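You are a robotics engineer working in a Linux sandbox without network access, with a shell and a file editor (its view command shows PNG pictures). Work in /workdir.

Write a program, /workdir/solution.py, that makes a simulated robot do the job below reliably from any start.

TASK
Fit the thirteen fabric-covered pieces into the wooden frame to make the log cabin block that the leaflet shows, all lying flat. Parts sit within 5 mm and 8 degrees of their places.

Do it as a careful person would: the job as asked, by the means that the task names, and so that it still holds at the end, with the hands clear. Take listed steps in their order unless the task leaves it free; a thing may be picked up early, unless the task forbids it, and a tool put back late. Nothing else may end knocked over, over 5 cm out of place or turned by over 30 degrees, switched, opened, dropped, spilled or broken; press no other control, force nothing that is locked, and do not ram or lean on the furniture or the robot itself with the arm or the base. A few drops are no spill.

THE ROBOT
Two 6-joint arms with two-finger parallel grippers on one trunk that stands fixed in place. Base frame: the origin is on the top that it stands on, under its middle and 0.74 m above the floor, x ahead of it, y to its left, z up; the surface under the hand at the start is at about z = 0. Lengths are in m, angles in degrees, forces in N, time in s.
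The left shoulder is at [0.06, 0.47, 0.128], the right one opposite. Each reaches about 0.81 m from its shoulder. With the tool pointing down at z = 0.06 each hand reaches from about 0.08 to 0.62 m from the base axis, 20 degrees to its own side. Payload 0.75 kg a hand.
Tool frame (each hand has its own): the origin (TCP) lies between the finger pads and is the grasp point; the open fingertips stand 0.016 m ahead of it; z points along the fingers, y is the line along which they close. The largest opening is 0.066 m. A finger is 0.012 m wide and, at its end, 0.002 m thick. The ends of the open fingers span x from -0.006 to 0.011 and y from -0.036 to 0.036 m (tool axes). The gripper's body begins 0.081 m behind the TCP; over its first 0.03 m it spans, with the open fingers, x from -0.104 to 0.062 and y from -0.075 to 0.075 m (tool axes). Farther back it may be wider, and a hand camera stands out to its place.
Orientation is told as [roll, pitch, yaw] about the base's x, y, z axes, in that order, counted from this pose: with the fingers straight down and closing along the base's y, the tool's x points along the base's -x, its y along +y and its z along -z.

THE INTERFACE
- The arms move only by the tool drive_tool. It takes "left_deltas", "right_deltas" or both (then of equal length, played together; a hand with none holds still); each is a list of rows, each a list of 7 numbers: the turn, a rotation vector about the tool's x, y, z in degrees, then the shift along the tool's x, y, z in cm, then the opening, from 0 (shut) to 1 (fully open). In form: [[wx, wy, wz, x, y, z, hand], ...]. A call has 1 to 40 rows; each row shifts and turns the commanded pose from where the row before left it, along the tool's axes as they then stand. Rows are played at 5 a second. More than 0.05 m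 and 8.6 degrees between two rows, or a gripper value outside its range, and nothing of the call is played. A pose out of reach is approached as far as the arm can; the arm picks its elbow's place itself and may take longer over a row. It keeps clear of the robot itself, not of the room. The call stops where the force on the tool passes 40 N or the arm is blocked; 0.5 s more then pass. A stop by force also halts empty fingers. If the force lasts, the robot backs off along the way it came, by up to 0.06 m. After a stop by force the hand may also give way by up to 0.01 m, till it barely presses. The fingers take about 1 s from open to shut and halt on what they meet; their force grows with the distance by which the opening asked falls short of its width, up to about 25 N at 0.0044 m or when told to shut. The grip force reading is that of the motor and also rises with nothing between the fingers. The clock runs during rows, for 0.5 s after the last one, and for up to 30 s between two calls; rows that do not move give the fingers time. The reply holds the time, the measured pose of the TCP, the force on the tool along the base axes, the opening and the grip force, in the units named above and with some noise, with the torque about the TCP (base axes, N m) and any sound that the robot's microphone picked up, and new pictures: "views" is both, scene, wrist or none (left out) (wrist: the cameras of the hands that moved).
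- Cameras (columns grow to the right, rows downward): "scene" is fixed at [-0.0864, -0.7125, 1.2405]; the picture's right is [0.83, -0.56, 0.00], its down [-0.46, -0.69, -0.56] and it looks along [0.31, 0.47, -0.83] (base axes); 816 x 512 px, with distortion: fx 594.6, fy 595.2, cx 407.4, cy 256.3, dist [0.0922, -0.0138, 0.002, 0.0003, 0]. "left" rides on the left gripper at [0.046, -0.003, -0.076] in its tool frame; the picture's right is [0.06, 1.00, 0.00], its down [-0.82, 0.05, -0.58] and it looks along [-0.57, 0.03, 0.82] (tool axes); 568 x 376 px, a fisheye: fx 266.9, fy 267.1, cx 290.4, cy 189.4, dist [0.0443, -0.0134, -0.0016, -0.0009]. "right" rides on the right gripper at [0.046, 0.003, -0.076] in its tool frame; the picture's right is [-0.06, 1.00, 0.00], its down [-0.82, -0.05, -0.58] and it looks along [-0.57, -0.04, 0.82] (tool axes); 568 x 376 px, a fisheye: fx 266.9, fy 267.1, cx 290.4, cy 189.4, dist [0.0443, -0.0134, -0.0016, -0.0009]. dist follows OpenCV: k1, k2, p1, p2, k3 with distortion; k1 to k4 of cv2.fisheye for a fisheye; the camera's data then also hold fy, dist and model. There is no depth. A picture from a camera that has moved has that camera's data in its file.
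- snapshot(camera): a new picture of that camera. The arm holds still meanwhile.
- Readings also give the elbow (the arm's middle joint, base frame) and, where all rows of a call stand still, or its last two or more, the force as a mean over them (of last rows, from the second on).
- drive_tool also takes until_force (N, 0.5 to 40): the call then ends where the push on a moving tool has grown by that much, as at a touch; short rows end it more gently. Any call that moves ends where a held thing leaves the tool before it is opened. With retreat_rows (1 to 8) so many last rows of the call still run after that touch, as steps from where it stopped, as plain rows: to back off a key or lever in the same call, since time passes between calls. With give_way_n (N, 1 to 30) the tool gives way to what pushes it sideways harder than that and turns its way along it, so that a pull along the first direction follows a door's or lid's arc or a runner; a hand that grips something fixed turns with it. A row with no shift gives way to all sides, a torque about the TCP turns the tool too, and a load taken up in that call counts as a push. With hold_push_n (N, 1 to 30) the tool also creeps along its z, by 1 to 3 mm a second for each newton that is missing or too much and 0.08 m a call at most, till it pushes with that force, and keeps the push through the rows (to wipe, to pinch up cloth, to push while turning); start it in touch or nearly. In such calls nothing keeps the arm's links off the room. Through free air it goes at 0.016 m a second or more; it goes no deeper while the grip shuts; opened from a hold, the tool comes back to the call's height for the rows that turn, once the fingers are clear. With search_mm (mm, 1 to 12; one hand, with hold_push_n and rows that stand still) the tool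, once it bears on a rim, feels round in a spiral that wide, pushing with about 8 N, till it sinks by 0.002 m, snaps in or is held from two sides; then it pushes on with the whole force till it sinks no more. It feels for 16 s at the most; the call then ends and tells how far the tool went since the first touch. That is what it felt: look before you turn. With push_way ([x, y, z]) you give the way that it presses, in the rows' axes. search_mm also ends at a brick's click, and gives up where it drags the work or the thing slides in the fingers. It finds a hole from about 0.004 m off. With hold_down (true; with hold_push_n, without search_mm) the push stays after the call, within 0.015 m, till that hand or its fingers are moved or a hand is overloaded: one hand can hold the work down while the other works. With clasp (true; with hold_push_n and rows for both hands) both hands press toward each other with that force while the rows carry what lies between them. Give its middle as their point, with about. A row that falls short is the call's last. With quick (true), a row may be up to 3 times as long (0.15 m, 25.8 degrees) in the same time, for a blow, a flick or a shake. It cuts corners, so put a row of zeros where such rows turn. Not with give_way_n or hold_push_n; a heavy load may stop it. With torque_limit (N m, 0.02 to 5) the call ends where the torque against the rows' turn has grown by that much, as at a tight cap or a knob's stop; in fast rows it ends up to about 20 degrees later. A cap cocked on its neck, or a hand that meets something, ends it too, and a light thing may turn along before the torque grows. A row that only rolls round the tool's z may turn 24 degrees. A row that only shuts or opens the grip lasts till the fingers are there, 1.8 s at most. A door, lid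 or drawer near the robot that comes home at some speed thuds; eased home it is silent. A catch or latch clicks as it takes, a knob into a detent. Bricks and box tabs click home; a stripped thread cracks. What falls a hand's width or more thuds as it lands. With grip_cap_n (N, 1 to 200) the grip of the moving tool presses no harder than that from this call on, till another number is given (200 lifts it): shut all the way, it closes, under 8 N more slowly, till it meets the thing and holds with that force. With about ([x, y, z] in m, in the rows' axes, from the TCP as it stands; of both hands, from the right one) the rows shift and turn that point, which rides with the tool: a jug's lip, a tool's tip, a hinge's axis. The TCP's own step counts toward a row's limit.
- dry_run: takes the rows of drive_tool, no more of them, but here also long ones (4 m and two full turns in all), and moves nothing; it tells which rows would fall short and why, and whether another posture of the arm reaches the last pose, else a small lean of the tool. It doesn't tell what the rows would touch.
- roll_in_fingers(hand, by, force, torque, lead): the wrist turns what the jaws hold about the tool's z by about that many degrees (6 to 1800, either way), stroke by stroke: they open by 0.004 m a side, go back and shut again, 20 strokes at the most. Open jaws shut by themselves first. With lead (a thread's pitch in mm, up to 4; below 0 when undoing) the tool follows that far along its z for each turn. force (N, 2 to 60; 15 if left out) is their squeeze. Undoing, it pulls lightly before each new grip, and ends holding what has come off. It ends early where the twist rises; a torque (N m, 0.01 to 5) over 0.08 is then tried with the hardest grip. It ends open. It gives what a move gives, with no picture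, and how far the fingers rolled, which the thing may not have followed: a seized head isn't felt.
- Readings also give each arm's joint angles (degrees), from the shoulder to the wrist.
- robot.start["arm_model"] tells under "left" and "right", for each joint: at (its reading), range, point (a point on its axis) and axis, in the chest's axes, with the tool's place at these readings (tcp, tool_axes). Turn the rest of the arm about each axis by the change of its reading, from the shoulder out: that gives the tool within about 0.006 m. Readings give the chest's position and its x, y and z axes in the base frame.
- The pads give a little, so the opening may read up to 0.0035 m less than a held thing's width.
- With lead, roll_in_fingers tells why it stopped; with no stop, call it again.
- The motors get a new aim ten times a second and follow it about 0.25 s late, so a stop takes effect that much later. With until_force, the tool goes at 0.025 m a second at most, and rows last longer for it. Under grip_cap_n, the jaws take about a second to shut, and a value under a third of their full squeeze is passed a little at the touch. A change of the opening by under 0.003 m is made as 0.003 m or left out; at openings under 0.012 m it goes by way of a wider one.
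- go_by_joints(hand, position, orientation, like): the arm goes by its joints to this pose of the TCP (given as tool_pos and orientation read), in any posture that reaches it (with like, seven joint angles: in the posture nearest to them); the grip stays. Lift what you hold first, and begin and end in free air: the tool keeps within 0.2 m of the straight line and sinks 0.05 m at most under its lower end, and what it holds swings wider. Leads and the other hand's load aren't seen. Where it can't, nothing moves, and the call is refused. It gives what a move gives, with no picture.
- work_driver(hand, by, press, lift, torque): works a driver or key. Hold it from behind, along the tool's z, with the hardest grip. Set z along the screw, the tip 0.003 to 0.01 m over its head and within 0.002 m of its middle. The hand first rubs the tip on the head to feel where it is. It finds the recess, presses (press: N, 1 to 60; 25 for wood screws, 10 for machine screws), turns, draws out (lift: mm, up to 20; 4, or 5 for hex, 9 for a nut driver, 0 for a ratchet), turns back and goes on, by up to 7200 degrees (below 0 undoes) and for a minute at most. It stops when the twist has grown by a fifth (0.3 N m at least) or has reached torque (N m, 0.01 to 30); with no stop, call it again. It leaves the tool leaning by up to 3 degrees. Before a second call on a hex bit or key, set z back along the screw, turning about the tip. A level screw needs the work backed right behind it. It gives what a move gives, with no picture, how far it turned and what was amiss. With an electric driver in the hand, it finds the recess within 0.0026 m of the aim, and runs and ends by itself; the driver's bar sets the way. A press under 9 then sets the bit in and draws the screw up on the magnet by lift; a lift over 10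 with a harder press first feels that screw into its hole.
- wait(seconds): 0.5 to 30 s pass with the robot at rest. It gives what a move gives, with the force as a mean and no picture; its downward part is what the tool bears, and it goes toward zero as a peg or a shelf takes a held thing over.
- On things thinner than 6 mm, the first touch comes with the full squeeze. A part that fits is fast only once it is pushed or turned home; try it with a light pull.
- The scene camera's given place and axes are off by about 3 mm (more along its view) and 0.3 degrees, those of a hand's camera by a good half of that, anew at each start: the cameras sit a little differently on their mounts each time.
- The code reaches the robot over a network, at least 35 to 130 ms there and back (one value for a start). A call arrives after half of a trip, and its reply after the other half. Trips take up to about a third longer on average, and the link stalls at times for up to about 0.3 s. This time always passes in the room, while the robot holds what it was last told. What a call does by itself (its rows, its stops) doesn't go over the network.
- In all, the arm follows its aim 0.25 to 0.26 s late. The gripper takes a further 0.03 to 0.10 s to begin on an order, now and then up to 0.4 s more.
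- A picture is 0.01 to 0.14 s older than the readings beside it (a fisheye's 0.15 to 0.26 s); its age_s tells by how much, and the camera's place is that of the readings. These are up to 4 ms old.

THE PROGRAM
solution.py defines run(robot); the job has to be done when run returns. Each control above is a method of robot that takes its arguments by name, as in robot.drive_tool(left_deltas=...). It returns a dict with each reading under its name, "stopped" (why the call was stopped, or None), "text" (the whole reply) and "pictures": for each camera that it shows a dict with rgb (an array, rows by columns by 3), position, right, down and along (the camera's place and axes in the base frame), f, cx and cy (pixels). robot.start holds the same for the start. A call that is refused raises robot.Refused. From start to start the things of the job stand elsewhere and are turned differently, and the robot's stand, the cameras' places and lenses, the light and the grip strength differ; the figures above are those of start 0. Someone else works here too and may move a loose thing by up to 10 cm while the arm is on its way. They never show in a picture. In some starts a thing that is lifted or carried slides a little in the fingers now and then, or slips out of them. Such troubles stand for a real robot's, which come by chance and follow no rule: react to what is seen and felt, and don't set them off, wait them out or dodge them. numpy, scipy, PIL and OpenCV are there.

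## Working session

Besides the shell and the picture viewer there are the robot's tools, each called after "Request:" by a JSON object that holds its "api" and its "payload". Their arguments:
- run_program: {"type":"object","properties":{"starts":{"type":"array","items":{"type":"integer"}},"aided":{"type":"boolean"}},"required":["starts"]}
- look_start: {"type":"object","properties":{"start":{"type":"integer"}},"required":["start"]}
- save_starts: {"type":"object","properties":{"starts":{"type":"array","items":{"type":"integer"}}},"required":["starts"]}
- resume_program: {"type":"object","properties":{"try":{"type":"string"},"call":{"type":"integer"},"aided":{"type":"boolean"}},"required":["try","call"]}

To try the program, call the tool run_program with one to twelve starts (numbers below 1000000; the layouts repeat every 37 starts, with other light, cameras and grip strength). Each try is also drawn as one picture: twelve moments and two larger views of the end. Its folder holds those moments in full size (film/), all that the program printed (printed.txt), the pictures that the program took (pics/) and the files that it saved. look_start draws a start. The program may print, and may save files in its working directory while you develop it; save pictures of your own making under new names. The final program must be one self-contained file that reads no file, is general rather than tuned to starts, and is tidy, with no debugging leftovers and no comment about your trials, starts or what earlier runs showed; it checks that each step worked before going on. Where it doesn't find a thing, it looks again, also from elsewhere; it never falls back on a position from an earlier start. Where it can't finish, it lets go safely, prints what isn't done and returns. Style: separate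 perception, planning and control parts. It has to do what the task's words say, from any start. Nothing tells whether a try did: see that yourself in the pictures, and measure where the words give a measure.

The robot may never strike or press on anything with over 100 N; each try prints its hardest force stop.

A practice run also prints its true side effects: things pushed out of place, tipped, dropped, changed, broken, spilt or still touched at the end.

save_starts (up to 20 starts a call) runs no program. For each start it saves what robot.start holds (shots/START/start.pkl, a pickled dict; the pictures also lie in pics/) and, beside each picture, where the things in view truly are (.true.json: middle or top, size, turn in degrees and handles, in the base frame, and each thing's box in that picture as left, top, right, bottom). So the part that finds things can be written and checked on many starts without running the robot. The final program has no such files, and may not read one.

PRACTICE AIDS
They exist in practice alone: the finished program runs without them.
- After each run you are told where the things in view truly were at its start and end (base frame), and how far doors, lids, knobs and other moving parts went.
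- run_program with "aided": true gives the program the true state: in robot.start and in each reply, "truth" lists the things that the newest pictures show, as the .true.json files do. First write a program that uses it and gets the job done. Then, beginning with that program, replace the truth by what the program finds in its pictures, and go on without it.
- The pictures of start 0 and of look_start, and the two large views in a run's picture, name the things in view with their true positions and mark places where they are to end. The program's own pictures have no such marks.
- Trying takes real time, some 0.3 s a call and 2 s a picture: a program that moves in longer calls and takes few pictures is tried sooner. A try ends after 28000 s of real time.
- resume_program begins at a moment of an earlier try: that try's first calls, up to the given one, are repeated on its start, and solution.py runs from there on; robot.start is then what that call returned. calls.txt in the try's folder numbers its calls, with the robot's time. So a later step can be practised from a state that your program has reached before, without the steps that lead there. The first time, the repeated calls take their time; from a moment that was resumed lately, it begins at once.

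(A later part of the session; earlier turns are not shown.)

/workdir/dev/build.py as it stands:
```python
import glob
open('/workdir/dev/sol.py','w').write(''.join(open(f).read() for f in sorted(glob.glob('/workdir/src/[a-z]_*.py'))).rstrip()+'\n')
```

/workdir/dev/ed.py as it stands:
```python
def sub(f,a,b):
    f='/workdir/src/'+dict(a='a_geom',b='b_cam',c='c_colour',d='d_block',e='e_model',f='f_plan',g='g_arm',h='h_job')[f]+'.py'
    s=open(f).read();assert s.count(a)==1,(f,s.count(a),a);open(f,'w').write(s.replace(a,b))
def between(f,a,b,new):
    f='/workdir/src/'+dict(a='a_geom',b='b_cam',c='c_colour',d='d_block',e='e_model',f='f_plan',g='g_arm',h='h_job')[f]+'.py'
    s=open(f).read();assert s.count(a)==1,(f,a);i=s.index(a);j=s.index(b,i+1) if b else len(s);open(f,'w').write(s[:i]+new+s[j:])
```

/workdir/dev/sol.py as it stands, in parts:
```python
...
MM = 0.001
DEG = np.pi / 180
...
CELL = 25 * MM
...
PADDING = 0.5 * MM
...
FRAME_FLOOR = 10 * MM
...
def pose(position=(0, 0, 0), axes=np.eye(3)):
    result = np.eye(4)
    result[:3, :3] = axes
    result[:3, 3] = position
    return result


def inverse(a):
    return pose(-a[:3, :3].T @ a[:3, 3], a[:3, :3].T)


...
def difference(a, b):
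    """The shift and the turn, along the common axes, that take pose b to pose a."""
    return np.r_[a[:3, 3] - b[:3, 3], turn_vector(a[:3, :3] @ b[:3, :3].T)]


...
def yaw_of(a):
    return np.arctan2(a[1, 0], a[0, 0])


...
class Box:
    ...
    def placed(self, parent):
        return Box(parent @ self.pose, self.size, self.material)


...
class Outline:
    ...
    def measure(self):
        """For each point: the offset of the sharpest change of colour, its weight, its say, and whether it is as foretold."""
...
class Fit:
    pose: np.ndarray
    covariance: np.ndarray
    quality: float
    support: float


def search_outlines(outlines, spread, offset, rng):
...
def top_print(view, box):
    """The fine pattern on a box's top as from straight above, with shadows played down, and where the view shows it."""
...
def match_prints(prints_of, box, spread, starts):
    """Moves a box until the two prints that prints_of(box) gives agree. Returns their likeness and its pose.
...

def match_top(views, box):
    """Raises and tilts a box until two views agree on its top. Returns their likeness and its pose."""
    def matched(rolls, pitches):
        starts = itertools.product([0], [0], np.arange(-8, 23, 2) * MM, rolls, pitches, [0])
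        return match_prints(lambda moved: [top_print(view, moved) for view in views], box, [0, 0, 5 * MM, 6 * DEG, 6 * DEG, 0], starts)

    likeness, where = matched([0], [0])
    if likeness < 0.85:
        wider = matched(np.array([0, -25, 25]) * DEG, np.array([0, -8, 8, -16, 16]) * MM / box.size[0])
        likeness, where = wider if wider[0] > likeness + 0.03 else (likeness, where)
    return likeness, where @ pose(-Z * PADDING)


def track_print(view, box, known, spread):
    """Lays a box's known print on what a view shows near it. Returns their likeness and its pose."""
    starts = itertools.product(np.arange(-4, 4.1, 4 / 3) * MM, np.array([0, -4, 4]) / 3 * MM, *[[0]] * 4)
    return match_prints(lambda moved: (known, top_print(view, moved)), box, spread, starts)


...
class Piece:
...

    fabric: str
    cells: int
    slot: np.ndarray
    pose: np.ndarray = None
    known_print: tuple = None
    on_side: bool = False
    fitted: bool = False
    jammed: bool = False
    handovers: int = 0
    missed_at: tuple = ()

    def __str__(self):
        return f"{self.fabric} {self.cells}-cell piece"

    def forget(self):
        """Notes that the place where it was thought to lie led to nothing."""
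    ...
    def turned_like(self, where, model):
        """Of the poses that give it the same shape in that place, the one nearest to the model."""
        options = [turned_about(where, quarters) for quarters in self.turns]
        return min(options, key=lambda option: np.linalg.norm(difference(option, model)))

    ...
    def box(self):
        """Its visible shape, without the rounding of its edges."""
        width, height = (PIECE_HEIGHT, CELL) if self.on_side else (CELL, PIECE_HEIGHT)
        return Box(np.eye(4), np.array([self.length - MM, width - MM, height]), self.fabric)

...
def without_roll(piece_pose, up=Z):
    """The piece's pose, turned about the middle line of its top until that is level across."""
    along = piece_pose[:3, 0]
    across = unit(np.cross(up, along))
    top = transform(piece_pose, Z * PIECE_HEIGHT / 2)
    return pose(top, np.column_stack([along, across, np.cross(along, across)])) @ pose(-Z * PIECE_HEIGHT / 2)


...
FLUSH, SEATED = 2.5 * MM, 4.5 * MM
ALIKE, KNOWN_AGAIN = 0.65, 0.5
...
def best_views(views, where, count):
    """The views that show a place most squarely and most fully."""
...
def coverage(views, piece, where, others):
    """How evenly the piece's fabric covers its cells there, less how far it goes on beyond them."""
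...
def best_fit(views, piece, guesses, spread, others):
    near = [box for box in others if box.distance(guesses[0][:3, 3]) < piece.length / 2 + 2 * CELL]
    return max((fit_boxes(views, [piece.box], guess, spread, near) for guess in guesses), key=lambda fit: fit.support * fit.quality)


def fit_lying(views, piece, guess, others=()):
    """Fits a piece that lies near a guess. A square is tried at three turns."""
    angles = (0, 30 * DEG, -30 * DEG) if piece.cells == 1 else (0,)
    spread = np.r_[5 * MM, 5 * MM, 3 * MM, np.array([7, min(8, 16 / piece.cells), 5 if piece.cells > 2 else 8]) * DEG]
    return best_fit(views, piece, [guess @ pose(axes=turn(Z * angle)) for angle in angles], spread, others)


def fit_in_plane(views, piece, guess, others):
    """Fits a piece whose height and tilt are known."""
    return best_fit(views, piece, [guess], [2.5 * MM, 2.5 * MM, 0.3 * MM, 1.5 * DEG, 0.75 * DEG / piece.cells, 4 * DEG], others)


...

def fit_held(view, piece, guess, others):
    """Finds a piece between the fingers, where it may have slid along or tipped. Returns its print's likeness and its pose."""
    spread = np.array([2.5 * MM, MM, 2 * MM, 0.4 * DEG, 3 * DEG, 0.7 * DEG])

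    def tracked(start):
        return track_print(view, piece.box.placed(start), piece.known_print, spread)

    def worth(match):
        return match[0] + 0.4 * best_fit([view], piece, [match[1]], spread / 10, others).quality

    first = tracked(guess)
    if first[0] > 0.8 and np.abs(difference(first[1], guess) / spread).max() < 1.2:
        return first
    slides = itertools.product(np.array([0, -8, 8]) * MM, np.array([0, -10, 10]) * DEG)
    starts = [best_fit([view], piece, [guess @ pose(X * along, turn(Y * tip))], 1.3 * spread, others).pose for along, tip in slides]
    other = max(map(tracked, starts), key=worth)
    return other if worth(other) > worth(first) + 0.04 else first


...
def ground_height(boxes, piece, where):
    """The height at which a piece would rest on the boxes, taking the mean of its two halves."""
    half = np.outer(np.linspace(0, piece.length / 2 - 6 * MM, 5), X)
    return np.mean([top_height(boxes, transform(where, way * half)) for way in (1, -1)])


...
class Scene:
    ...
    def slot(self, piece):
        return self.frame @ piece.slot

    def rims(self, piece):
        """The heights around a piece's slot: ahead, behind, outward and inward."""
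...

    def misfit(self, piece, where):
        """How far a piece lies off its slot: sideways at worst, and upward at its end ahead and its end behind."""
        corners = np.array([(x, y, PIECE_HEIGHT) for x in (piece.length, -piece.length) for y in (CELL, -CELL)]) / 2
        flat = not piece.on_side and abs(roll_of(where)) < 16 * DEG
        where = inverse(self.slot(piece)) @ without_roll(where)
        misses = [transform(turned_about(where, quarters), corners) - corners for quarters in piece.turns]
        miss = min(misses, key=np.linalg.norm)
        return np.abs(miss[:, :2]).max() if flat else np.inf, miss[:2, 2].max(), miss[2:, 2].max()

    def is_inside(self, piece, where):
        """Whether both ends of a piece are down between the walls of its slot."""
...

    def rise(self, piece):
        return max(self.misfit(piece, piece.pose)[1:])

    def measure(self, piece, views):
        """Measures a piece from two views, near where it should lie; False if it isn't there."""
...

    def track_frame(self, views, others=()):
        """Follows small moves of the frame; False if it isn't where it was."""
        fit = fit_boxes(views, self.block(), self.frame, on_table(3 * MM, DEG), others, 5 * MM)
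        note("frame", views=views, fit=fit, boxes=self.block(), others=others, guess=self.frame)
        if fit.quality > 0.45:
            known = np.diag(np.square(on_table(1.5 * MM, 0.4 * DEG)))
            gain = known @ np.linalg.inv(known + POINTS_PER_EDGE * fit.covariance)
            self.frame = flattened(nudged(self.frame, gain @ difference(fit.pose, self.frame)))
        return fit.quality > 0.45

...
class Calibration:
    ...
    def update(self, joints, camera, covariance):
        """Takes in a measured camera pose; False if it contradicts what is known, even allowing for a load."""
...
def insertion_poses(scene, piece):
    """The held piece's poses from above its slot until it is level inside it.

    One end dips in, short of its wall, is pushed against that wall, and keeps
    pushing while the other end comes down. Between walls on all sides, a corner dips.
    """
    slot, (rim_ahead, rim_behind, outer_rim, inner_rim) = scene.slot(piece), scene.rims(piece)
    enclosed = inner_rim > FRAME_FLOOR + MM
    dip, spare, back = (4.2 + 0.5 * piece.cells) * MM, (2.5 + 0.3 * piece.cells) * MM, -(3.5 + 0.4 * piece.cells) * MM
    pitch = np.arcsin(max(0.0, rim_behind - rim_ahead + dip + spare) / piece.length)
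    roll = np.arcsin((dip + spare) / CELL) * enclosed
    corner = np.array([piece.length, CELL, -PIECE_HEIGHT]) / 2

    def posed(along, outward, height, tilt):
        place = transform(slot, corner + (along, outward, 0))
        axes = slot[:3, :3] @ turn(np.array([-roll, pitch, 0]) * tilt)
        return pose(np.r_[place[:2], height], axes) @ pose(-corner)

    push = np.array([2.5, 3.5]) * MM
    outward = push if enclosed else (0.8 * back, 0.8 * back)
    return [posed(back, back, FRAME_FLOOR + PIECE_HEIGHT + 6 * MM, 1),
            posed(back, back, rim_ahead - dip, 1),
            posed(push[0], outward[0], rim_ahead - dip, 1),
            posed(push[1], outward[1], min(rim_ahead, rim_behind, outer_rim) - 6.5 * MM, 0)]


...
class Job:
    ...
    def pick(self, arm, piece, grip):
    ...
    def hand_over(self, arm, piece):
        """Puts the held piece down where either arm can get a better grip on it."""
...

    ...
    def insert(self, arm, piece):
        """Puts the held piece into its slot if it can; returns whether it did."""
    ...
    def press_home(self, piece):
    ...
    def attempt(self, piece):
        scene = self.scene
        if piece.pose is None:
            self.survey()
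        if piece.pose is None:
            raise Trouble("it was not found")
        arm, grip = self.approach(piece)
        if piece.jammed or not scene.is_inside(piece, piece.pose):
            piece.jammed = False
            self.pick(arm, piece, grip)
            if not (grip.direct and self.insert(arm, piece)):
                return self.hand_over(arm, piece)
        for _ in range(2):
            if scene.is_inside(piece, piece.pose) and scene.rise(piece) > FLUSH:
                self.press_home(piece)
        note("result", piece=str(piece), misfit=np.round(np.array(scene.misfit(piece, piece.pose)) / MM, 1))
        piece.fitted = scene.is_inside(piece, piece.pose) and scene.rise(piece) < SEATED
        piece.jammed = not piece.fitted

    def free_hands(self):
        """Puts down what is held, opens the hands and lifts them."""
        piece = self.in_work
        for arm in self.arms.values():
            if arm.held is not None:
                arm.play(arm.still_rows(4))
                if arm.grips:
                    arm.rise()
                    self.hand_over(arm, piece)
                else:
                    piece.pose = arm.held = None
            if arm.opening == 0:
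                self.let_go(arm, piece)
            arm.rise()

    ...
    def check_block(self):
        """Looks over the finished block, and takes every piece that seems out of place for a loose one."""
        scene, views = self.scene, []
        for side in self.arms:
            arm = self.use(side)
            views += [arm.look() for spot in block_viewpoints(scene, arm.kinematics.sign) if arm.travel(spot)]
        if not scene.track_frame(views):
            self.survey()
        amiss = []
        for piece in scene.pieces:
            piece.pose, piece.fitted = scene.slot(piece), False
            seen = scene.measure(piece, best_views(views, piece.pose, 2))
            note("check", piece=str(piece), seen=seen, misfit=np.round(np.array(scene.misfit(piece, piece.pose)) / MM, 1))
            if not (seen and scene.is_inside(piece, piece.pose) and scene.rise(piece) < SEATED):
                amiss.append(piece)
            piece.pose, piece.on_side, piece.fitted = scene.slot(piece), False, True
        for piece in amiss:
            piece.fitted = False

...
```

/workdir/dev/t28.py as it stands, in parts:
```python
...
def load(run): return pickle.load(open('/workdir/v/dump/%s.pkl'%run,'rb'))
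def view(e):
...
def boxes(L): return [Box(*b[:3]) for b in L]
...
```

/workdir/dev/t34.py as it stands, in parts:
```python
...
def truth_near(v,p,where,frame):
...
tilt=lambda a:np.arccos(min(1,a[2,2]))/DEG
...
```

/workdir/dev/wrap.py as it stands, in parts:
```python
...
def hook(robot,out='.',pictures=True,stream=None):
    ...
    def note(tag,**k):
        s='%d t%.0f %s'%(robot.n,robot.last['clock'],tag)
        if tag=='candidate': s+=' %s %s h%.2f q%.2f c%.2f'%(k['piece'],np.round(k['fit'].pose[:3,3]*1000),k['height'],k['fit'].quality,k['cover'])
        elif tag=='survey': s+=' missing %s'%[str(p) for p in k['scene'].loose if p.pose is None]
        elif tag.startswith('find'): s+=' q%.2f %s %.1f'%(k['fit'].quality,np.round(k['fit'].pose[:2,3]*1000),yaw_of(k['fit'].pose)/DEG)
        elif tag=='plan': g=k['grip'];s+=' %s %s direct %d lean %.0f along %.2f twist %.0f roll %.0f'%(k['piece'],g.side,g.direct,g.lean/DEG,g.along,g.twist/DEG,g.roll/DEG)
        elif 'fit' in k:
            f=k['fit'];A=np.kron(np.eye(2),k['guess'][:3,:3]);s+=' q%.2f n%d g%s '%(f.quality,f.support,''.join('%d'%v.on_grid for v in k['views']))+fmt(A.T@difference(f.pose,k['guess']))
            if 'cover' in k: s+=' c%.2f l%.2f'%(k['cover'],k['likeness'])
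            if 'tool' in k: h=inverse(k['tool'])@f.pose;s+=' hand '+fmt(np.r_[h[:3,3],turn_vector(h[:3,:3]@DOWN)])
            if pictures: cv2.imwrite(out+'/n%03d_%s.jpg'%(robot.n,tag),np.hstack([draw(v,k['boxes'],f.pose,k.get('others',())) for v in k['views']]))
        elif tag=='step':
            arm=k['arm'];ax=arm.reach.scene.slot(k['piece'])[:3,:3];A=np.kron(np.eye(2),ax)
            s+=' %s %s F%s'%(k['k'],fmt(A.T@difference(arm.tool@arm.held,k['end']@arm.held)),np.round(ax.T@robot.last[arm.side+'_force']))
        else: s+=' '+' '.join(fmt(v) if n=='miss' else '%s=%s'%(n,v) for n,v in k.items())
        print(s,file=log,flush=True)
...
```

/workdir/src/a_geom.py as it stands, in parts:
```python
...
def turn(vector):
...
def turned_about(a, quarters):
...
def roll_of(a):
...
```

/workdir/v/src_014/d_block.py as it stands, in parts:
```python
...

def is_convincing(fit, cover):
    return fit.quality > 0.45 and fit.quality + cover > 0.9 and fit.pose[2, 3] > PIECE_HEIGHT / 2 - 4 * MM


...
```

View /workdir/v/a.jpg

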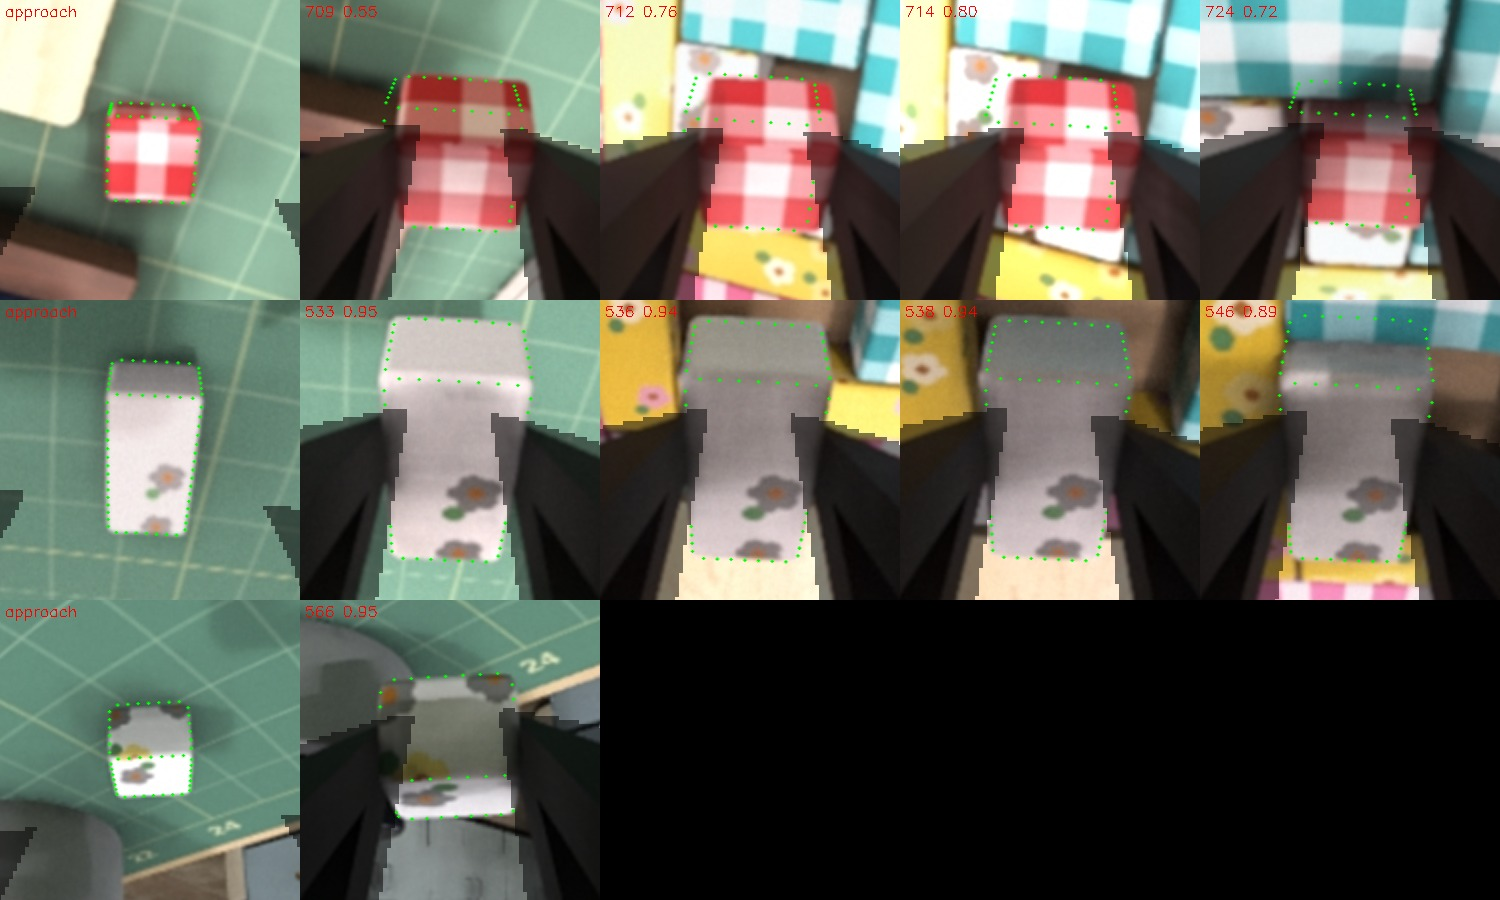

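```bash
cd /workdir/dev; python3 - <<'E'
import sys;sys.path.insert(0,'/workdir/dev')
from ed import *
sub('d','if first[0] > 0.8 and np.abs(difference(first[1], guess) / spread).max() < 1.2:','if first[0] > 0.75 and abs((inverse(guess) @ first[1])[0, 3]) < 3.5 * MM:')
E
python3 build.py; python3 - <<'E'
from t32 import *
e=[e for e in load('014_start62') if e['n']==702 and e['tag']=='piece'][0];print(yaw_of(e['guess'])/DEG,yaw_of(e['pose'])/DEG)
E
cat > t37.py <<'E'
"""new measure on dumps"""
from t32 import *
from t34 import truth_near,tilt
import sol
last={}
def note(tag,**k): last.update(k)
sol.note=note
class S(Scene):
    def neighbours(s,p): return s.O
for run in sys.argv[1:]:
    for e in load(run):
        b=e['boxes'][0]
        if e['tag']=='piece' and len(e['views'])==2:
            V=[view(v) for v in e['views']];sc=S();sc.O=boxes(e['others']);sc.frame=sc.O[0].pose@pose(-Z*FRAME_FLOOR/2)
            for q in sc.pieces: q.fitted=any(np.abs((sc.slot(q)-o.pose)).max()<1e-6 for o in sc.O)
            p=[q for q in sc.pieces if (q.fabric,q.cells)==(b[2],round(b[1][0]/CELL))][0];p.pose=e['guess'];ins=sc.is_inside(p,e['guess'])
            t0=time.time();ok=sc.measure(p,V);f=last['fit'];tr=truth_near(V[-1],p,f.pose,sc.frame) or (0,0);m=np.array(sc.misfit(p,p.pose))/MM
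            odd=not ok or p.on_side or abs(f.pose[2,3]/MM-tr[0])>2 or abs(tilt(f.pose)-tr[1])>6 or tr[1]>12 or ins and m.max()>2.5 or last['likeness']<.85
            print('!' if odd else '.',run[:3],run[9:],e['n'],'%s%d'%(p.fabric[:2],p.cells),'ok' if ok else 'NO','SIDE'*p.on_side,'q%.2f>%.2f c%.2f l%.2f dz%.1f t%.0f/%d'%(e['q'],f.quality,last['cover'],last['likeness'],f.pose[2,3]/MM-tr[0],tilt(f.pose),tr[1]),np.round(m,1) if ins else '','%.1fs'%(time.time()-t0),flush=True)
E
R=($(ls ../v/dump | sed 's/.pkl//')); (python3 t37.py ${R[@]:0:10} > /tmp/s1 &  python3 t37.py ${R[@]:10} >/tmp/s2; wait); cat /tmp/s1 /tmp/s2 | wc -l; cat /tmp/s1 /tmp/s2 | grep '^!'
```

```text
-74.85029719492087 14.461630600123264
458
! 012 37 97 bl6 NO  q0.00>0.00 c0.00 l0.18 dz-4.9 t28/0  1.3s
! 012 39 210 pi5 ok  q0.76>0.62 c0.90 l0.93 dz0.1 t1/35 [0.9 4.6 3.6] 0.3s
! 012 39 226 pi5 ok  q0.68>0.62 c0.84 l0.94 dz0.7 t24/36 [inf 3.7 3.9] 0.2s
! 012 39 232 pi5 ok  q0.78>0.42 c0.84 l0.93 dz0.4 t21/36 [inf 3.  4.5] 0.2s
! 012 39 365 pi5 NO  q0.53>0.17 c0.00 l0.11 dz82.8 t12/0  0.8s
! 012 39 409 pi5 ok  q0.95>0.94 c0.79 l0.96 dz0.9 t1/0 [4.2 1.6 0.2] 0.2s
! 012 42 159 pi5 NO  q0.34>0.34 c-1.55 l0.87 dz-0.3 t0/0  0.4s
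! 012 43 109 bl7 ok  q0.98>0.90 c0.98 l0.91 dz0.1 t12/0 [ 1.1 -0.1 -0.2] 0.5s
! 012 43 143 bl6 ok  q0.96>0.93 c0.97 l0.95 dz1.2 t6/0 [1.3 0.9 1.4] 0.3s
! 012 43 218 pi5 ok  q0.83>0.62 c0.77 l0.91 dz1.3 t2/34 [1.1 4.7 6. ] 0.3s
! 012 43 229 pi5 ok  q0.88>0.57 c0.71 l0.92 dz0.4 t3/33 [1.  2.9 5.9] 0.2s
! 012 43 234 pi5 ok  q0.93>0.91 c0.71 l0.96 dz-0.4 t31/33  0.4s
! 012 43 263 pi5 NO  q0.82>0.34 c0.77 l0.91 dz-0.7 t19/41 [ 0.8 -0.  -0. ] 0.2s
! 012 43 280 pi5 ok  q0.80>0.55 c0.78 l0.89 dz-1.5 t36/42 [inf 1.5 1.8] 0.7s
! 012 43 289 pi5 ok  q0.87>0.87 c0.86 l0.96 dz-1.6 t39/42  0.7s
! 012 56 146 pi6 ok  q0.97>0.93 c0.79 l0.96 dz0.6 t1/0 [ 3.4  2.3 -1.1] 0.3s
! 012 67 297 pu5 ok  q0.91>0.83 c0.87 l0.92 dz2.2 t1/0 [0.8 2.1 2.4] 0.2s
! 012 72 254 pi5 ok  q0.73>0.76 c0.83 l0.96 dz0.1 t13/64 [4.2 3.8 3.9] 0.3s
! 012 72 272 pi5 ok SIDE q0.77>0.87 c0.90 l0.83 dz-2.8 t1/90 [ inf -0.5 -1.1] 1.6s
! 012 72 281 pi5 ok SIDE q0.70>0.95 c0.83 l0.83 dz-0.1 t9/90  1.1s
! 012 72 292 pi5 ok  q0.81>0.69 c0.70 l0.88 dz-0.6 t5/90  0.6s
! 012 72 303 pi5 NO  q0.69>0.40 c0.77 l0.81 dz9.8 t70/90  1.1s
! 012 72 317 pi5 NO  q0.64>0.33 c0.77 l0.80 dz9.0 t69/90  1.2s
! 014 37 102 bl6 NO  q0.00>0.00 c0.00 l0.08 dz17.8 t3/0  1.2s
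! 014 37 662 re1 ok  q0.74>0.71 c1.00 l0.98 dz1.0 t2/0 [2.6 1.2 1.2] 0.1s
! 014 42 325 ye4 ok  q0.87>0.99 c0.86 l0.83 dz-0.2 t1/0 [ 0.8 -0.1 -0.3] 0.6s
! 014 42 330 ye3 ok  q0.81>0.80 c0.92 l0.77 dz0.9 t7/7  0.7s
! 014 42 625 re1 ok  q0.65>0.59 c1.00 l0.99 dz0.1 t3/0 [ 2.7  0.5 -0.4] 0.1s
! 014 42 632 re1 ok  q0.98>0.98 c1.00 l0.98 dz-0.0 t5/0 [ 2.8  0.9 -1.1] 0.1s
! 014 42 646 re1 ok  q0.86>0.80 c0.96 l0.96 dz-1.0 t12/0 [ 1.4  1.4 -3.9] 0.1s
! 014 42 695 wh1 ok  q0.97>0.41 c0.98 l0.93 dz3.0 t21/0 [ 3.   5.9 -1.3] 0.1s
! 014 42 715 re1 ok  q0.95>0.14 c1.00 l0.97 dz-0.7 t8/0 [ 1.6  0.9 -2.5] 0.1s
! 014 43 81 bl7 ok  q0.93>0.90 c0.98 l0.93 dz-0.2 t7/0 [ 3.1 -0.2 -0.3] 0.2s
! 014 43 271 pu4 ok  q1.00>1.00 c0.83 l0.94 dz-0.9 t6/0 [ 2.1 -2.3  0.3] 0.2s
! 014 43 530 re1 NO  q0.00>0.00 c0.00 l0.87 dz-18.3 t11/0  0.3s
! 014 43 619 bl7 ok  q0.98>0.98 c0.98 l0.96 dz-1.1 t0/0 [ 2.9 -1.7 -0.5] 0.4s
! 014 43 635 pu5 ok  q0.94>0.91 c0.90 l0.91 dz-0.6 t2/0 [ 2.7 -0.9 -0.3] 0.3s
! 014 50 78 bl7 ok  q0.99>0.98 c0.97 l0.94 dz1.3 t2/0 [2.8 1.3 1.3] 0.3s
! 014 50 295 pu4 ok  q1.00>0.95 c0.82 l0.96 dz-1.7 t4/0 [ 3.  -3.5 -0. ] 0.2s
! 014 50 482 te2 ok  q1.00>0.96 c0.97 l0.96 dz-0.7 t6/0 [ 1.3 -2.   0.5] 0.1s
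! 014 50 498 wh2 NO  q0.00>0.00 c0.00 l0.62 dz-14.2 t6/0  0.6s
! 014 50 581 wh1 ok  q0.87>0.87 c1.00 l0.99 dz-0.9 t22/23  0.3s
! 014 50 586 wh1 ok  q0.89>0.86 c0.99 l0.99 dz-0.7 t23/23  0.2s
! 014 50 711 ye3 ok  q0.98>1.00 c0.94 l0.97 dz-0.6 t2/0 [ 2.6 -0.3 -0.9] 0.1s
! 014 56 700 re1 ok SIDE q0.90>0.97 c0.99 l0.98 dz-2.4 t6/0  0.2s
! 014 56 707 re1 ok  q0.93>0.94 c1.00 l0.98 dz1.1 t11/0  0.3s
! 014 56 743 re1 ok SIDE q0.93>0.91 c1.00 l0.98 dz-1.3 t3/0  0.3s
! 014 59 678 re1 ok  q0.96>0.61 c1.00 l0.98 dz0.1 t7/0 [3.1 0.1 0. ] 0.1s
! 014 62 669 wh1 ok  q0.78>0.82 c1.00 l0.98 dz0.1 t17/21  0.2s
! 014 62 754 ye3 ok  q0.77>0.84 c0.95 l0.98 dz-0.2 t1/0 [ 2.7 -0.2 -0.1] 0.1s
! 014 67 269 pu5 ok  q0.88>0.70 c0.88 l0.86 dz3.3 t1/0 [0.9 3.8 2.8] 0.2s
! 014 67 521 wh1 ok  q0.80>0.81 c1.00 l0.99 dz0.4 t18/18  0.2s
! 014 67 641 pu5 ok  q0.98>0.95 c0.89 l0.83 dz2.5 t4/0 [2.2 1.9 3.1] 0.6s
! 014 67 654 pu5 ok  q0.87>0.95 c0.88 l0.92 dz1.0 t7/0 [0.9 0.8 1.1] 0.2s
! 014 72 43 bl7 NO  q0.47>0.31 c0.52 l0.17 dz-10.3 t2/0  0.9s
! 014 72 52 bl7 NO  q0.56>0.54 c-1.45 l0.93 dz-0.8 t1/0  0.3s
! 014 72 387 ye3 ok  q0.97>0.97 c0.98 l0.98 dz0.2 t18/19  0.2s
! 014 72 572 wh2 ok  q0.79>0.99 c0.93 l0.98 dz1.0 t6/0 [ 0.3  2.4 -0.5] 0.1s
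! 014 72 672 pu5 ok  q0.99>0.97 c0.94 l0.97 dz-1.0 t3/0 [ 3.8 -2.1  0.1] 0.2s
```

```bash
cd /workdir/dev; python3 - <<'E'
import sys;sys.path.insert(0,'/workdir/dev')
from ed import *
between('c','def match_top','def track_print','''def match_top(views, box, roll, pitch):
    """Raises a box, and tilts it by about so much, until two views agree on its top. Returns their likeness and its pose."""
    tilt = min(2 * pitch, 10 * MM / box.size[0])
    starts = itertools.product([0], [0], np.arange(-8, 23, 2) * MM, [0], (0, -tilt, tilt) if box.size[0] > 2 * CELL else [0], [0])
    likeness, where = match_prints(lambda moved: [top_print(view, moved) for view in views], box, [0, 0, 5 * MM, roll, pitch, 0], starts)
    return likeness, where @ pose(-Z * PADDING)


''')
sub('c','''    support: float
''','''    support: float
    likeness: float = 0.0
''')
between('d','def fit_in_plane','def is_convincing','''def fit_by_top(views, piece, guess, others, roll=6 * DEG, pitch=6 * DEG):
    """Fits a piece's height and tilt by its print in two views, and the rest by its outline."""
    likeness, where = match_top(views, piece.box.placed(guess), roll, pitch)
    spread = [2.5 * MM, 2.5 * MM, 0.3 * MM, roll / 4, pitch / 8 / piece.cells, 4 * DEG]
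    return replace(best_fit(views, piece, [where], spread, others), likeness=likeness)


def fit_any_way_up(views, piece, others):
    """Fits a piece that may also lean on something or lie on its side. Returns the fit and whether it is on its side."""
    def option(weight, on_side, start):
        turned = replace(piece, on_side=on_side)
        fit = fit_by_top(views, turned, fit_lying(views, turned, start, others).pose, others)
        sunk = ground_height(others, piece, fit.pose) + turned.box.size[2] / 2 - fit.pose[2, 3]
        weight *= (0.85 if on_side or abs(roll_of(fit.pose)) > 20 * DEG else 1) * (0.5 if sunk > 3 * MM else 1)
        return weight * fit.support * fit.quality ** 2 * fit.likeness ** 4, fit, on_side

    options = [option(1.2, piece.on_side, piece.pose)]
    first = options[0][1]
    if first.quality < 0.8 and first.likeness > KNOWN_AGAIN or piece.on_side:
        for on_side, quarters, roll in itertools.product((False, True), range(1 + (piece.cells == 1)), (0, 28 * DEG, -28 * DEG)):
            rise = 2.5 * MM * (piece.on_side - on_side)
            options.append(option(1, on_side, turned_about(without_roll(first.pose), quarters) @ pose(Z * rise, turn(X * roll))))
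    return max(options, key=lambda rated: rated[0])[1:]


''')
between('d','def is_convincing','def fit_held','')
between('d','    def rise(self, piece):','    def track_frame','''    def rise(self, piece, where):
        return max(self.misfit(piece, where)[1:])

    def lies_home(self, piece, views):
        """Whether two views show the piece flush in its slot; notes its pose if so."""
        neighbours, slot = self.neighbours(piece), piece.turned_like(self.slot(piece), piece.pose)
        fit = fit_by_top(views, replace(piece, on_side=False), slot, neighbours, DEG, min(piece.cells, 4) * 1.5 * DEG)
        cover = coverage(views, piece, fit.pose, neighbours)
        note("home", views=views, fit=fit, boxes=[piece.box], guess=slot, others=neighbours, cover=cover)
        outlined = cover > 0.8 or fit.quality + cover > 1.3
        home = fit.likeness > ALIKE and outlined and self.is_inside(piece, fit.pose) and self.rise(piece, fit.pose) < FLUSH
        if home:
            piece.pose, piece.on_side = fit.pose, False
        return home

    def measure(self, piece, views):
        """Measures a piece from two views, near where it should lie; False if it isn't there."""
        if np.linalg.norm((piece.pose - self.slot(piece))[:2, 3]) < CELL / 2 and self.lies_home(piece, views):
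            return True
        neighbours = self.neighbours(piece)
        fit, piece.on_side = fit_any_way_up(views, piece, neighbours)
        cover = coverage(views, piece, fit.pose, neighbours)
        note("piece", views=views, fit=fit, boxes=[piece.box], guess=piece.pose, others=neighbours, cover=cover)
        found = fit.likeness > ALIKE and fit.quality > 0.45 and fit.quality + cover > 0.9
        piece.pose = fit.pose if found else piece.pose
        return found

''')
sub('h','scene.rise(piece) > FLUSH','scene.rise(piece, piece.pose) > FLUSH')
sub('h','piece.fitted = scene.is_inside(piece, piece.pose) and scene.rise(piece) < SEATED','piece.fitted = scene.is_inside(piece, piece.pose) and scene.rise(piece, piece.pose) < SEATED')
between('h','            seen = scene.measure(piece, best_views','        for piece in amiss','''            if not scene.lies_home(piece, best_views(views, piece.pose, 2)):
                amiss.append(piece)
            piece.fitted = True
''')
E
python3 build.py; sed -i "s/k\['likeness'\]/f.likeness/" wrap.py; sed -i "s/last\['likeness'\]/f.likeness/g; s/def note(tag,\*\*k): last.update(k)/def note(tag,**k): last.update(k,tag=tag)/; s/'ok' if ok else 'NO',/'ok' if ok else 'NO',last['tag'],/; s/or ins and m.max()>2.5/or ins and (m.max()>2.5 or last['tag']!='home')/" t37.py
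R=($(ls ../v/dump | sed 's/.pkl//')); time (python3 t37.py ${R[@]:0:10} > /tmp/s1 &  python3 t37.py ${R[@]:10} >/tmp/s2; wait); cat /tmp/s1 /tmp/s2 | wc -l; cat /tmp/s1 /tmp/s2 | grep '^!'
```

```text
0Traceback (most recent call last):
  File "<stdin>", line 16, in <module>
  File "/workdir/dev/ed.py", line 6, in between
    s=open(f).read();assert s.count(a)==1,(f,a);i=s.index(a);j=s.index(b,i+1) if b else len(s);open(f,'w').write(s[:i]+new+s[j:])
                                                               ~~~~~~~^^^^^^^
ValueError: substring not found
Traceback (most recent call last):
  File "/workdir/dev/t37.py", line 17, in <module>
    t0=time.time();ok=sc.measure(p,V);f=last['fit'];tr=truth_near(V[-1],p,f.pose,sc.frame) or (0,0);m=np.array(sc.misfit(p,p.pose))/MM
                      ~~~~~~~~~~^^^^^
  File "/workdir/dev/sol.py", line 854, in measure
    likeness, guess = match_top(views, piece.box.placed(fit_lying(views, piece, piece.pose, neighbours).pose))
                      ~~~~~~~~~^^^^^^^^^^^^^^^^^^^^^^^^^^^^^^^^^^^^^^^^^^^^^^^^^^^^^^^^^^^^^^^^^^^^^^^^^^^^^^^
TypeError: match_top() missing 2 required positional arguments: 'roll' and 'pitch'
Traceback (most recent call last):
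  File "/workdir/dev/t37.py", line 17, in <module>
    t0=time.time();ok=sc.measure(p,V);f=last['fit'];tr=truth_near(V[-1],p,f.pose,sc.frame) or (0,0);m=np.array(sc.misfit(p,p.pose))/MM
                      ~~~~~~~~~~^^^^^
  File "/workdir/dev/sol.py", line 854, in measure
    likeness, guess = match_top(views, piece.box.placed(fit_lying(views, piece, piece.pose, neighbours).pose))
                      ~~~~~~~~~^^^^^^^^^^^^^^^^^^^^^^^^^^^^^^^^^^^^^^^^^^^^^^^^^^^^^^^^^^^^^^^^^^^^^^^^^^^^^^^
TypeError: match_top() missing 2 required positional arguments: 'roll' and 'pitch'

real	0m0.835s
user	0m1.493s
sys	0m0.113s
```

```bash
cd /workdir/dev; python3 - <<'E'
import sys;sys.path.insert(0,'/workdir/dev')
from ed import *
between('d','def fit_in_plane','def fit_held','''def fit_by_top(views, piece, guess, others, roll=6 * DEG, pitch=6 * DEG):
    """Fits a piece's height and tilt by its print in two views, and the rest by its outline."""
    likeness, where = match_top(views, piece.box.placed(guess), roll, pitch)
    spread = [2.5 * MM, 2.5 * MM, 0.3 * MM, roll / 4, pitch / 8 / piece.cells, 4 * DEG]
    return replace(best_fit(views, piece, [where], spread, others), likeness=likeness)


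def fit_any_way_up(views, piece, others):
    """Fits a piece that may also lean on something or lie on its side. Returns the fit and whether it is on its side."""
    def option(weight, on_side, start):
        turned = replace(piece, on_side=on_side)
        fit = fit_by_top(views, turned, fit_lying(views, turned, start, others).pose, others)
        sunk = ground_height(others, piece, fit.pose) + turned.box.size[2] / 2 - fit.pose[2, 3]
        weight *= (0.85 if on_side or abs(roll_of(fit.pose)) > 20 * DEG else 1) * (0.5 if sunk > 3 * MM else 1)
        return weight * fit.support * fit.quality ** 2 * fit.likeness ** 4, fit, on_side

    options = [option(1.2, piece.on_side, piece.pose)]
    first = options[0][1]
    if first.quality < 0.8 and first.likeness > KNOWN_AGAIN or piece.on_side:
        for on_side, quarters, roll in itertools.product((False, True), range(1 + (piece.cells == 1)), (0, 28 * DEG, -28 * DEG)):
            rise = 2.5 * MM * (piece.on_side - on_side)
            options.append(option(1, on_side, turned_about(without_roll(first.pose), quarters) @ pose(Z * rise, turn(X * roll))))
    return max(options, key=lambda rated: rated[0])[1:]


''')
between('d','    def rise(self, piece):','    def track_frame','''    def rise(self, piece, where):
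        return max(self.misfit(piece, where)[1:])

    def lies_home(self, piece, views):
        """Whether two views show the piece flush in its slot; notes its pose if so."""
        neighbours, slot = self.neighbours(piece), piece.turned_like(self.slot(piece), piece.pose)
        fit = fit_by_top(views, replace(piece, on_side=False), slot, neighbours, DEG, min(piece.cells, 4) * 1.5 * DEG)
        cover = coverage(views, piece, fit.pose, neighbours)
        note("home", views=views, fit=fit, boxes=[piece.box], guess=slot, others=neighbours, cover=cover)
        outlined = cover > 0.8 or fit.quality + cover > 1.3
        home = fit.likeness > ALIKE and outlined and self.is_inside(piece, fit.pose) and self.rise(piece, fit.pose) < FLUSH
        if home:
            piece.pose, piece.on_side = fit.pose, False
        return home

    def measure(self, piece, views):
        """Measures a piece from two views, near where it should lie; False if it isn't there."""
        if np.linalg.norm((piece.pose - self.slot(piece))[:2, 3]) < CELL / 2 and self.lies_home(piece, views):
            return True
        neighbours = self.neighbours(piece)
        fit, piece.on_side = fit_any_way_up(views, piece, neighbours)
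        cover = coverage(views, piece, fit.pose, neighbours)
        note("piece", views=views, fit=fit, boxes=[piece.box], guess=piece.pose, others=neighbours, cover=cover)
        found = fit.likeness > ALIKE and fit.quality > 0.45 and fit.quality + cover > 0.9
        piece.pose = fit.pose if found else piece.pose
        return found

''')
sub('h','scene.rise(piece) > FLUSH','scene.rise(piece, piece.pose) > FLUSH')
sub('h','piece.fitted = scene.is_inside(piece, piece.pose) and scene.rise(piece) < SEATED','piece.fitted = scene.is_inside(piece, piece.pose) and scene.rise(piece, piece.pose) < SEATED')
between('h','            seen = scene.measure(piece, best_views','        for piece in amiss','''            if not scene.lies_home(piece, best_views(views, piece.pose, 2)):
                amiss.append(piece)
            piece.fitted = True
''')
E
python3 build.py; 
R=($(ls ../v/dump | sed 's/.pkl//')); time (python3 t37.py ${R[@]:0:10} > /tmp/s1 &  python3 t37.py ${R[@]:10} >/tmp/s2; wait); cat /tmp/s1 /tmp/s2 | wc -l; cat /tmp/s1 /tmp/s2 | grep '^!'
```

```text
458
! 012 37 97 bl6 NO piece  q0.00>0.00 c0.00 l0.08 dz22.9 t1/0  0.4s
! 012 39 210 pi5 ok piece  q0.76>0.86 c0.92 l0.98 dz-1.2 t34/35 [inf 1.  1.2] 3.1s
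! 012 39 226 pi5 ok piece  q0.68>0.66 c0.90 l0.96 dz-0.1 t43/36 [inf 1.1 1.4] 2.6s
! 012 39 232 pi5 ok piece  q0.78>0.85 c0.68 l0.98 dz-0.4 t33/36 [inf 3.2 0.8] 0.6s
! 012 39 409 pi5 ok home  q0.95>0.97 c0.82 l0.87 dz0.6 t1/0 [ 4.2  1.4 -0.1] 0.4s
! 012 42 142 pi6 ok home  q0.98>0.96 c0.65 l0.90 dz-0.0 t2/0 [ 3.1  2.  -2. ] 0.4s
! 012 42 159 pi5 NO piece  q0.34>0.35 c-1.49 l0.88 dz2.5 t4/0  2.9s
! 012 43 218 pi5 ok piece  q0.83>0.87 c0.91 l0.97 dz-0.9 t31/34 [inf 0.3 3.1] 3.1s
! 012 43 229 pi5 ok piece  q0.88>0.86 c0.71 l0.96 dz-1.3 t31/33 [ inf -0.4  2.9] 3.2s
! 012 43 234 pi5 ok piece  q0.93>0.91 c0.71 l0.96 dz-0.4 t31/33  0.8s
! 012 43 263 pi5 ok piece SIDE q0.82>0.82 c0.70 l0.93 dz-2.4 t51/41 [ inf -1.2 -0.9] 3.1s
! 012 43 280 pi5 ok piece  q0.80>0.81 c0.79 l0.91 dz-0.9 t49/42 [inf 0.7 0.5] 3.7s
! 012 43 289 pi5 ok piece  q0.87>0.87 c0.86 l0.96 dz-1.6 t39/42  0.6s
! 012 56 146 pi6 ok home  q0.97>0.92 c0.79 l0.96 dz0.6 t1/0 [ 3.4  2.3 -1.1] 0.3s
! 012 67 98 bl7 ok home  q0.97>0.96 c0.94 l0.91 dz2.2 t1/0 [1.8 2.2 2.1] 0.4s
! 012 72 254 pi5 ok piece SIDE q0.73>0.84 c0.81 l0.98 dz-0.3 t24/64 [inf 3.2 2.5] 4.1s
! 012 72 272 pi5 ok piece SIDE q0.77>0.74 c0.89 l0.95 dz-3.4 t5/90 [inf -4.  1.] 3.2s
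! 012 72 281 pi5 ok piece SIDE q0.70>0.82 c0.80 l0.96 dz0.4 t0/90  3.3s
! 012 72 292 pi5 ok piece SIDE q0.81>0.82 c0.73 l0.95 dz0.1 t1/90  3.3s
! 012 72 303 pi5 ok piece SIDE q0.69>0.85 c0.78 l0.95 dz0.4 t1/90  2.5s
! 012 72 317 pi5 ok piece SIDE q0.64>0.84 c0.74 l0.98 dz0.7 t0/90  3.1s
! 014 37 102 bl6 NO piece  q0.00>0.00 c0.00 l0.09 dz16.1 t3/0  0.4s
! 014 42 162 pi6 ok piece  q0.98>0.95 c0.60 l0.85 dz0.7 t2/0 [1.7 1.2 0.2] 0.6s
! 014 42 287 pu4 ok home  q0.99>0.97 c0.83 l0.95 dz-1.7 t4/0 [ 3.3 -4.7  1.3] 0.2s
! 014 42 325 ye4 ok piece  q0.87>0.98 c0.85 l0.74 dz1.3 t2/0 [1.1 2.2 0.4] 0.5s
! 014 42 330 ye3 ok piece  q0.81>0.80 c0.92 l0.77 dz0.9 t7/7  2.8s
! 014 42 563 wh1 ok home  q0.88>0.51 c1.00 l0.99 dz-0.7 t0/0 [ 3.3 -0.6 -0.6] 0.1s
! 014 42 625 re1 ok home  q0.65>0.43 c0.99 l0.99 dz0.0 t1/0 [ 2.8  0.1 -0.1] 0.1s
! 014 42 632 re1 ok home  q0.98>0.45 c1.00 l0.99 dz-0.0 t0/0 [ 3.3 -0.1  0.1] 0.1s
! 014 42 667 pu5 ok home  q0.96>0.91 c0.92 l0.96 dz-0.6 t1/0 [ 3.4 -1.7  0.4] 0.2s
! 014 43 271 pu4 ok home  q1.00>0.98 c0.82 l0.94 dz-1.8 t3/0 [ 3.5 -4.3  0.5] 0.3s
! 014 43 530 re1 NO piece  q0.00>0.00 c0.00 l0.87 dz-18.3 t11/0  2.7s
! 014 43 619 bl7 ok home  q0.98>0.95 c0.98 l0.96 dz-1.3 t1/0 [ 2.8 -1.6 -1. ] 0.5s
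! 014 43 635 pu5 ok home  q0.94>0.92 c0.89 l0.89 dz-0.7 t1/0 [ 2.6 -1.  -0.4] 0.4s
! 014 50 243 pu5 ok home  q0.99>0.97 c0.92 l0.98 dz-0.4 t2/0 [ 2.8 -1.5  0.6] 0.3s
! 014 50 295 pu4 ok home  q1.00>0.94 c0.82 l0.96 dz-1.9 t2/0 [ 3.  -3.7 -0.1] 0.2s
! 014 50 498 wh2 NO piece  q0.00>0.00 c0.00 l0.62 dz-14.2 t6/0  1.7s
! 014 50 581 wh1 ok piece  q0.87>0.87 c1.00 l0.99 dz-0.9 t22/23  0.2s
! 014 50 586 wh1 ok piece  q0.89>0.86 c0.99 l0.99 dz-0.7 t23/23  0.2s
! 014 50 680 re1 ok home  q1.00>0.46 c1.00 l0.97 dz0.2 t1/0 [2.6 0.1 0.3] 0.1s
! 014 56 714 re1 ok home  q0.85>0.29 c1.00 l0.98 dz-0.3 t0/0 [ 2.6 -0.2 -0.2] 0.1s
! 014 62 392 pu5 ok home  q0.99>0.98 c0.91 l0.98 dz-0.2 t2/0 [ 2.8 -1.1  0.7] 0.3s
! 014 62 669 wh1 ok piece  q0.78>0.82 c1.00 l0.98 dz0.1 t17/21  0.2s
! 014 62 749 ye4 ok piece  q0.97>0.91 c0.19 l0.93 dz-0.1 t1/0 [ 0.8  0.1 -0.3] 0.8s
! 014 67 269 pu5 ok piece  q0.88>0.80 c0.88 l0.86 dz3.3 t2/0 [1.  3.1 3.5] 1.9s
! 014 67 280 pu5 ok piece  q0.79>0.72 c0.86 l0.97 dz1.9 t1/0 [1.  1.  2.9] 1.8s
! 014 67 521 wh1 ok piece  q0.80>0.81 c1.00 l0.99 dz0.4 t18/18  0.2s
! 014 67 641 pu5 ok piece  q0.98>0.98 c0.87 l0.83 dz2.7 t3/0 [0.3 3.  2.3] 0.5s
! 014 67 654 pu5 ok piece  q0.87>0.86 c0.94 l0.93 dz1.3 t7/0 [ 2.1 -1.4  3.8] 0.5s
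! 014 72 43 bl7 NO piece  q0.47>0.35 c0.67 l0.18 dz-9.6 t4/0  0.3s
! 014 72 52 bl7 NO piece  q0.56>0.63 c-1.46 l0.92 dz-1.1 t1/0  2.2s
! 014 72 387 ye3 ok piece  q0.97>0.97 c0.98 l0.98 dz0.2 t18/19  0.2s
! 014 72 672 pu5 ok piece  q0.99>0.98 c0.87 l0.97 dz-1.1 t2/0 [ 0.9 -2.5  0.2] 0.5s
real	2m14.746s
user	4m15.681s
sys	0m0.637s
```

```bash
cd /workdir/dev; python3 - <<'E'
import sys;sys.path.insert(0,'/workdir/dev')
from ed import *
sub('d','outlined = cover > 0.8 or fit.quality + cover > 1.3','outlined = fit.quality + cover > 1.3 or self.is_enclosed(piece) and cover > 0.7')
sub('d','''    def misfit(self, piece, where):''','''    def is_enclosed(self, piece):
        return min(self.rims(piece)) > FRAME_FLOOR + MM

    def misfit(self, piece, where):''')
between('d','    def rise(self, piece, where):','    def lies_home','''    def is_down(self, piece, where, within):
        return self.is_inside(piece, where) and max(self.misfit(piece, where)[1:]) < within

''')
sub('d','self.is_inside(piece, fit.pose) and self.rise(piece, fit.pose) < FLUSH','self.is_down(piece, fit.pose, FLUSH)')
sub('d','jammed: bool','pressed: bool')
sub('f','''    slot, (rim_ahead, rim_behind, outer_rim, inner_rim) = scene.slot(piece), scene.rims(piece)
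    enclosed = inner_rim > FRAME_FLOOR + MM
''','''    slot, (rim_ahead, rim_behind, outer_rim, _), enclosed = scene.slot(piece), scene.rims(piece), scene.is_enclosed(piece)
''')
between('h','        if piece.jammed or not','    def free_hands','''        if not scene.is_inside(piece, piece.pose) or piece.pressed and not scene.is_down(piece, piece.pose, SEATED):
            piece.pressed = False
            self.pick(arm, piece, grip)
            if not (grip.direct and self.insert(arm, piece)):
                return self.hand_over(arm, piece)
        for _ in range(2):
            if scene.is_inside(piece, piece.pose) and not scene.is_down(piece, piece.pose, FLUSH):
                piece.pressed = True
                self.press_home(piece)
        note("result", piece=str(piece), misfit=np.round(np.array(scene.misfit(piece, piece.pose)) / MM, 1))
        piece.fitted = scene.is_down(piece, piece.pose, SEATED)

''')
E
python3 build.py; cp sol.py ../v/sol_015.py; cp -r ../src ../v/src_015; cat ../solution.py; python3 -m pyflakes sol.py 2>&1 | head
```

```text
import sys; sys.path.insert(0,'/workdir/dev')
import wrap
def run(robot): wrap.run(robot)
python3.13: No module named pyflakes
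```

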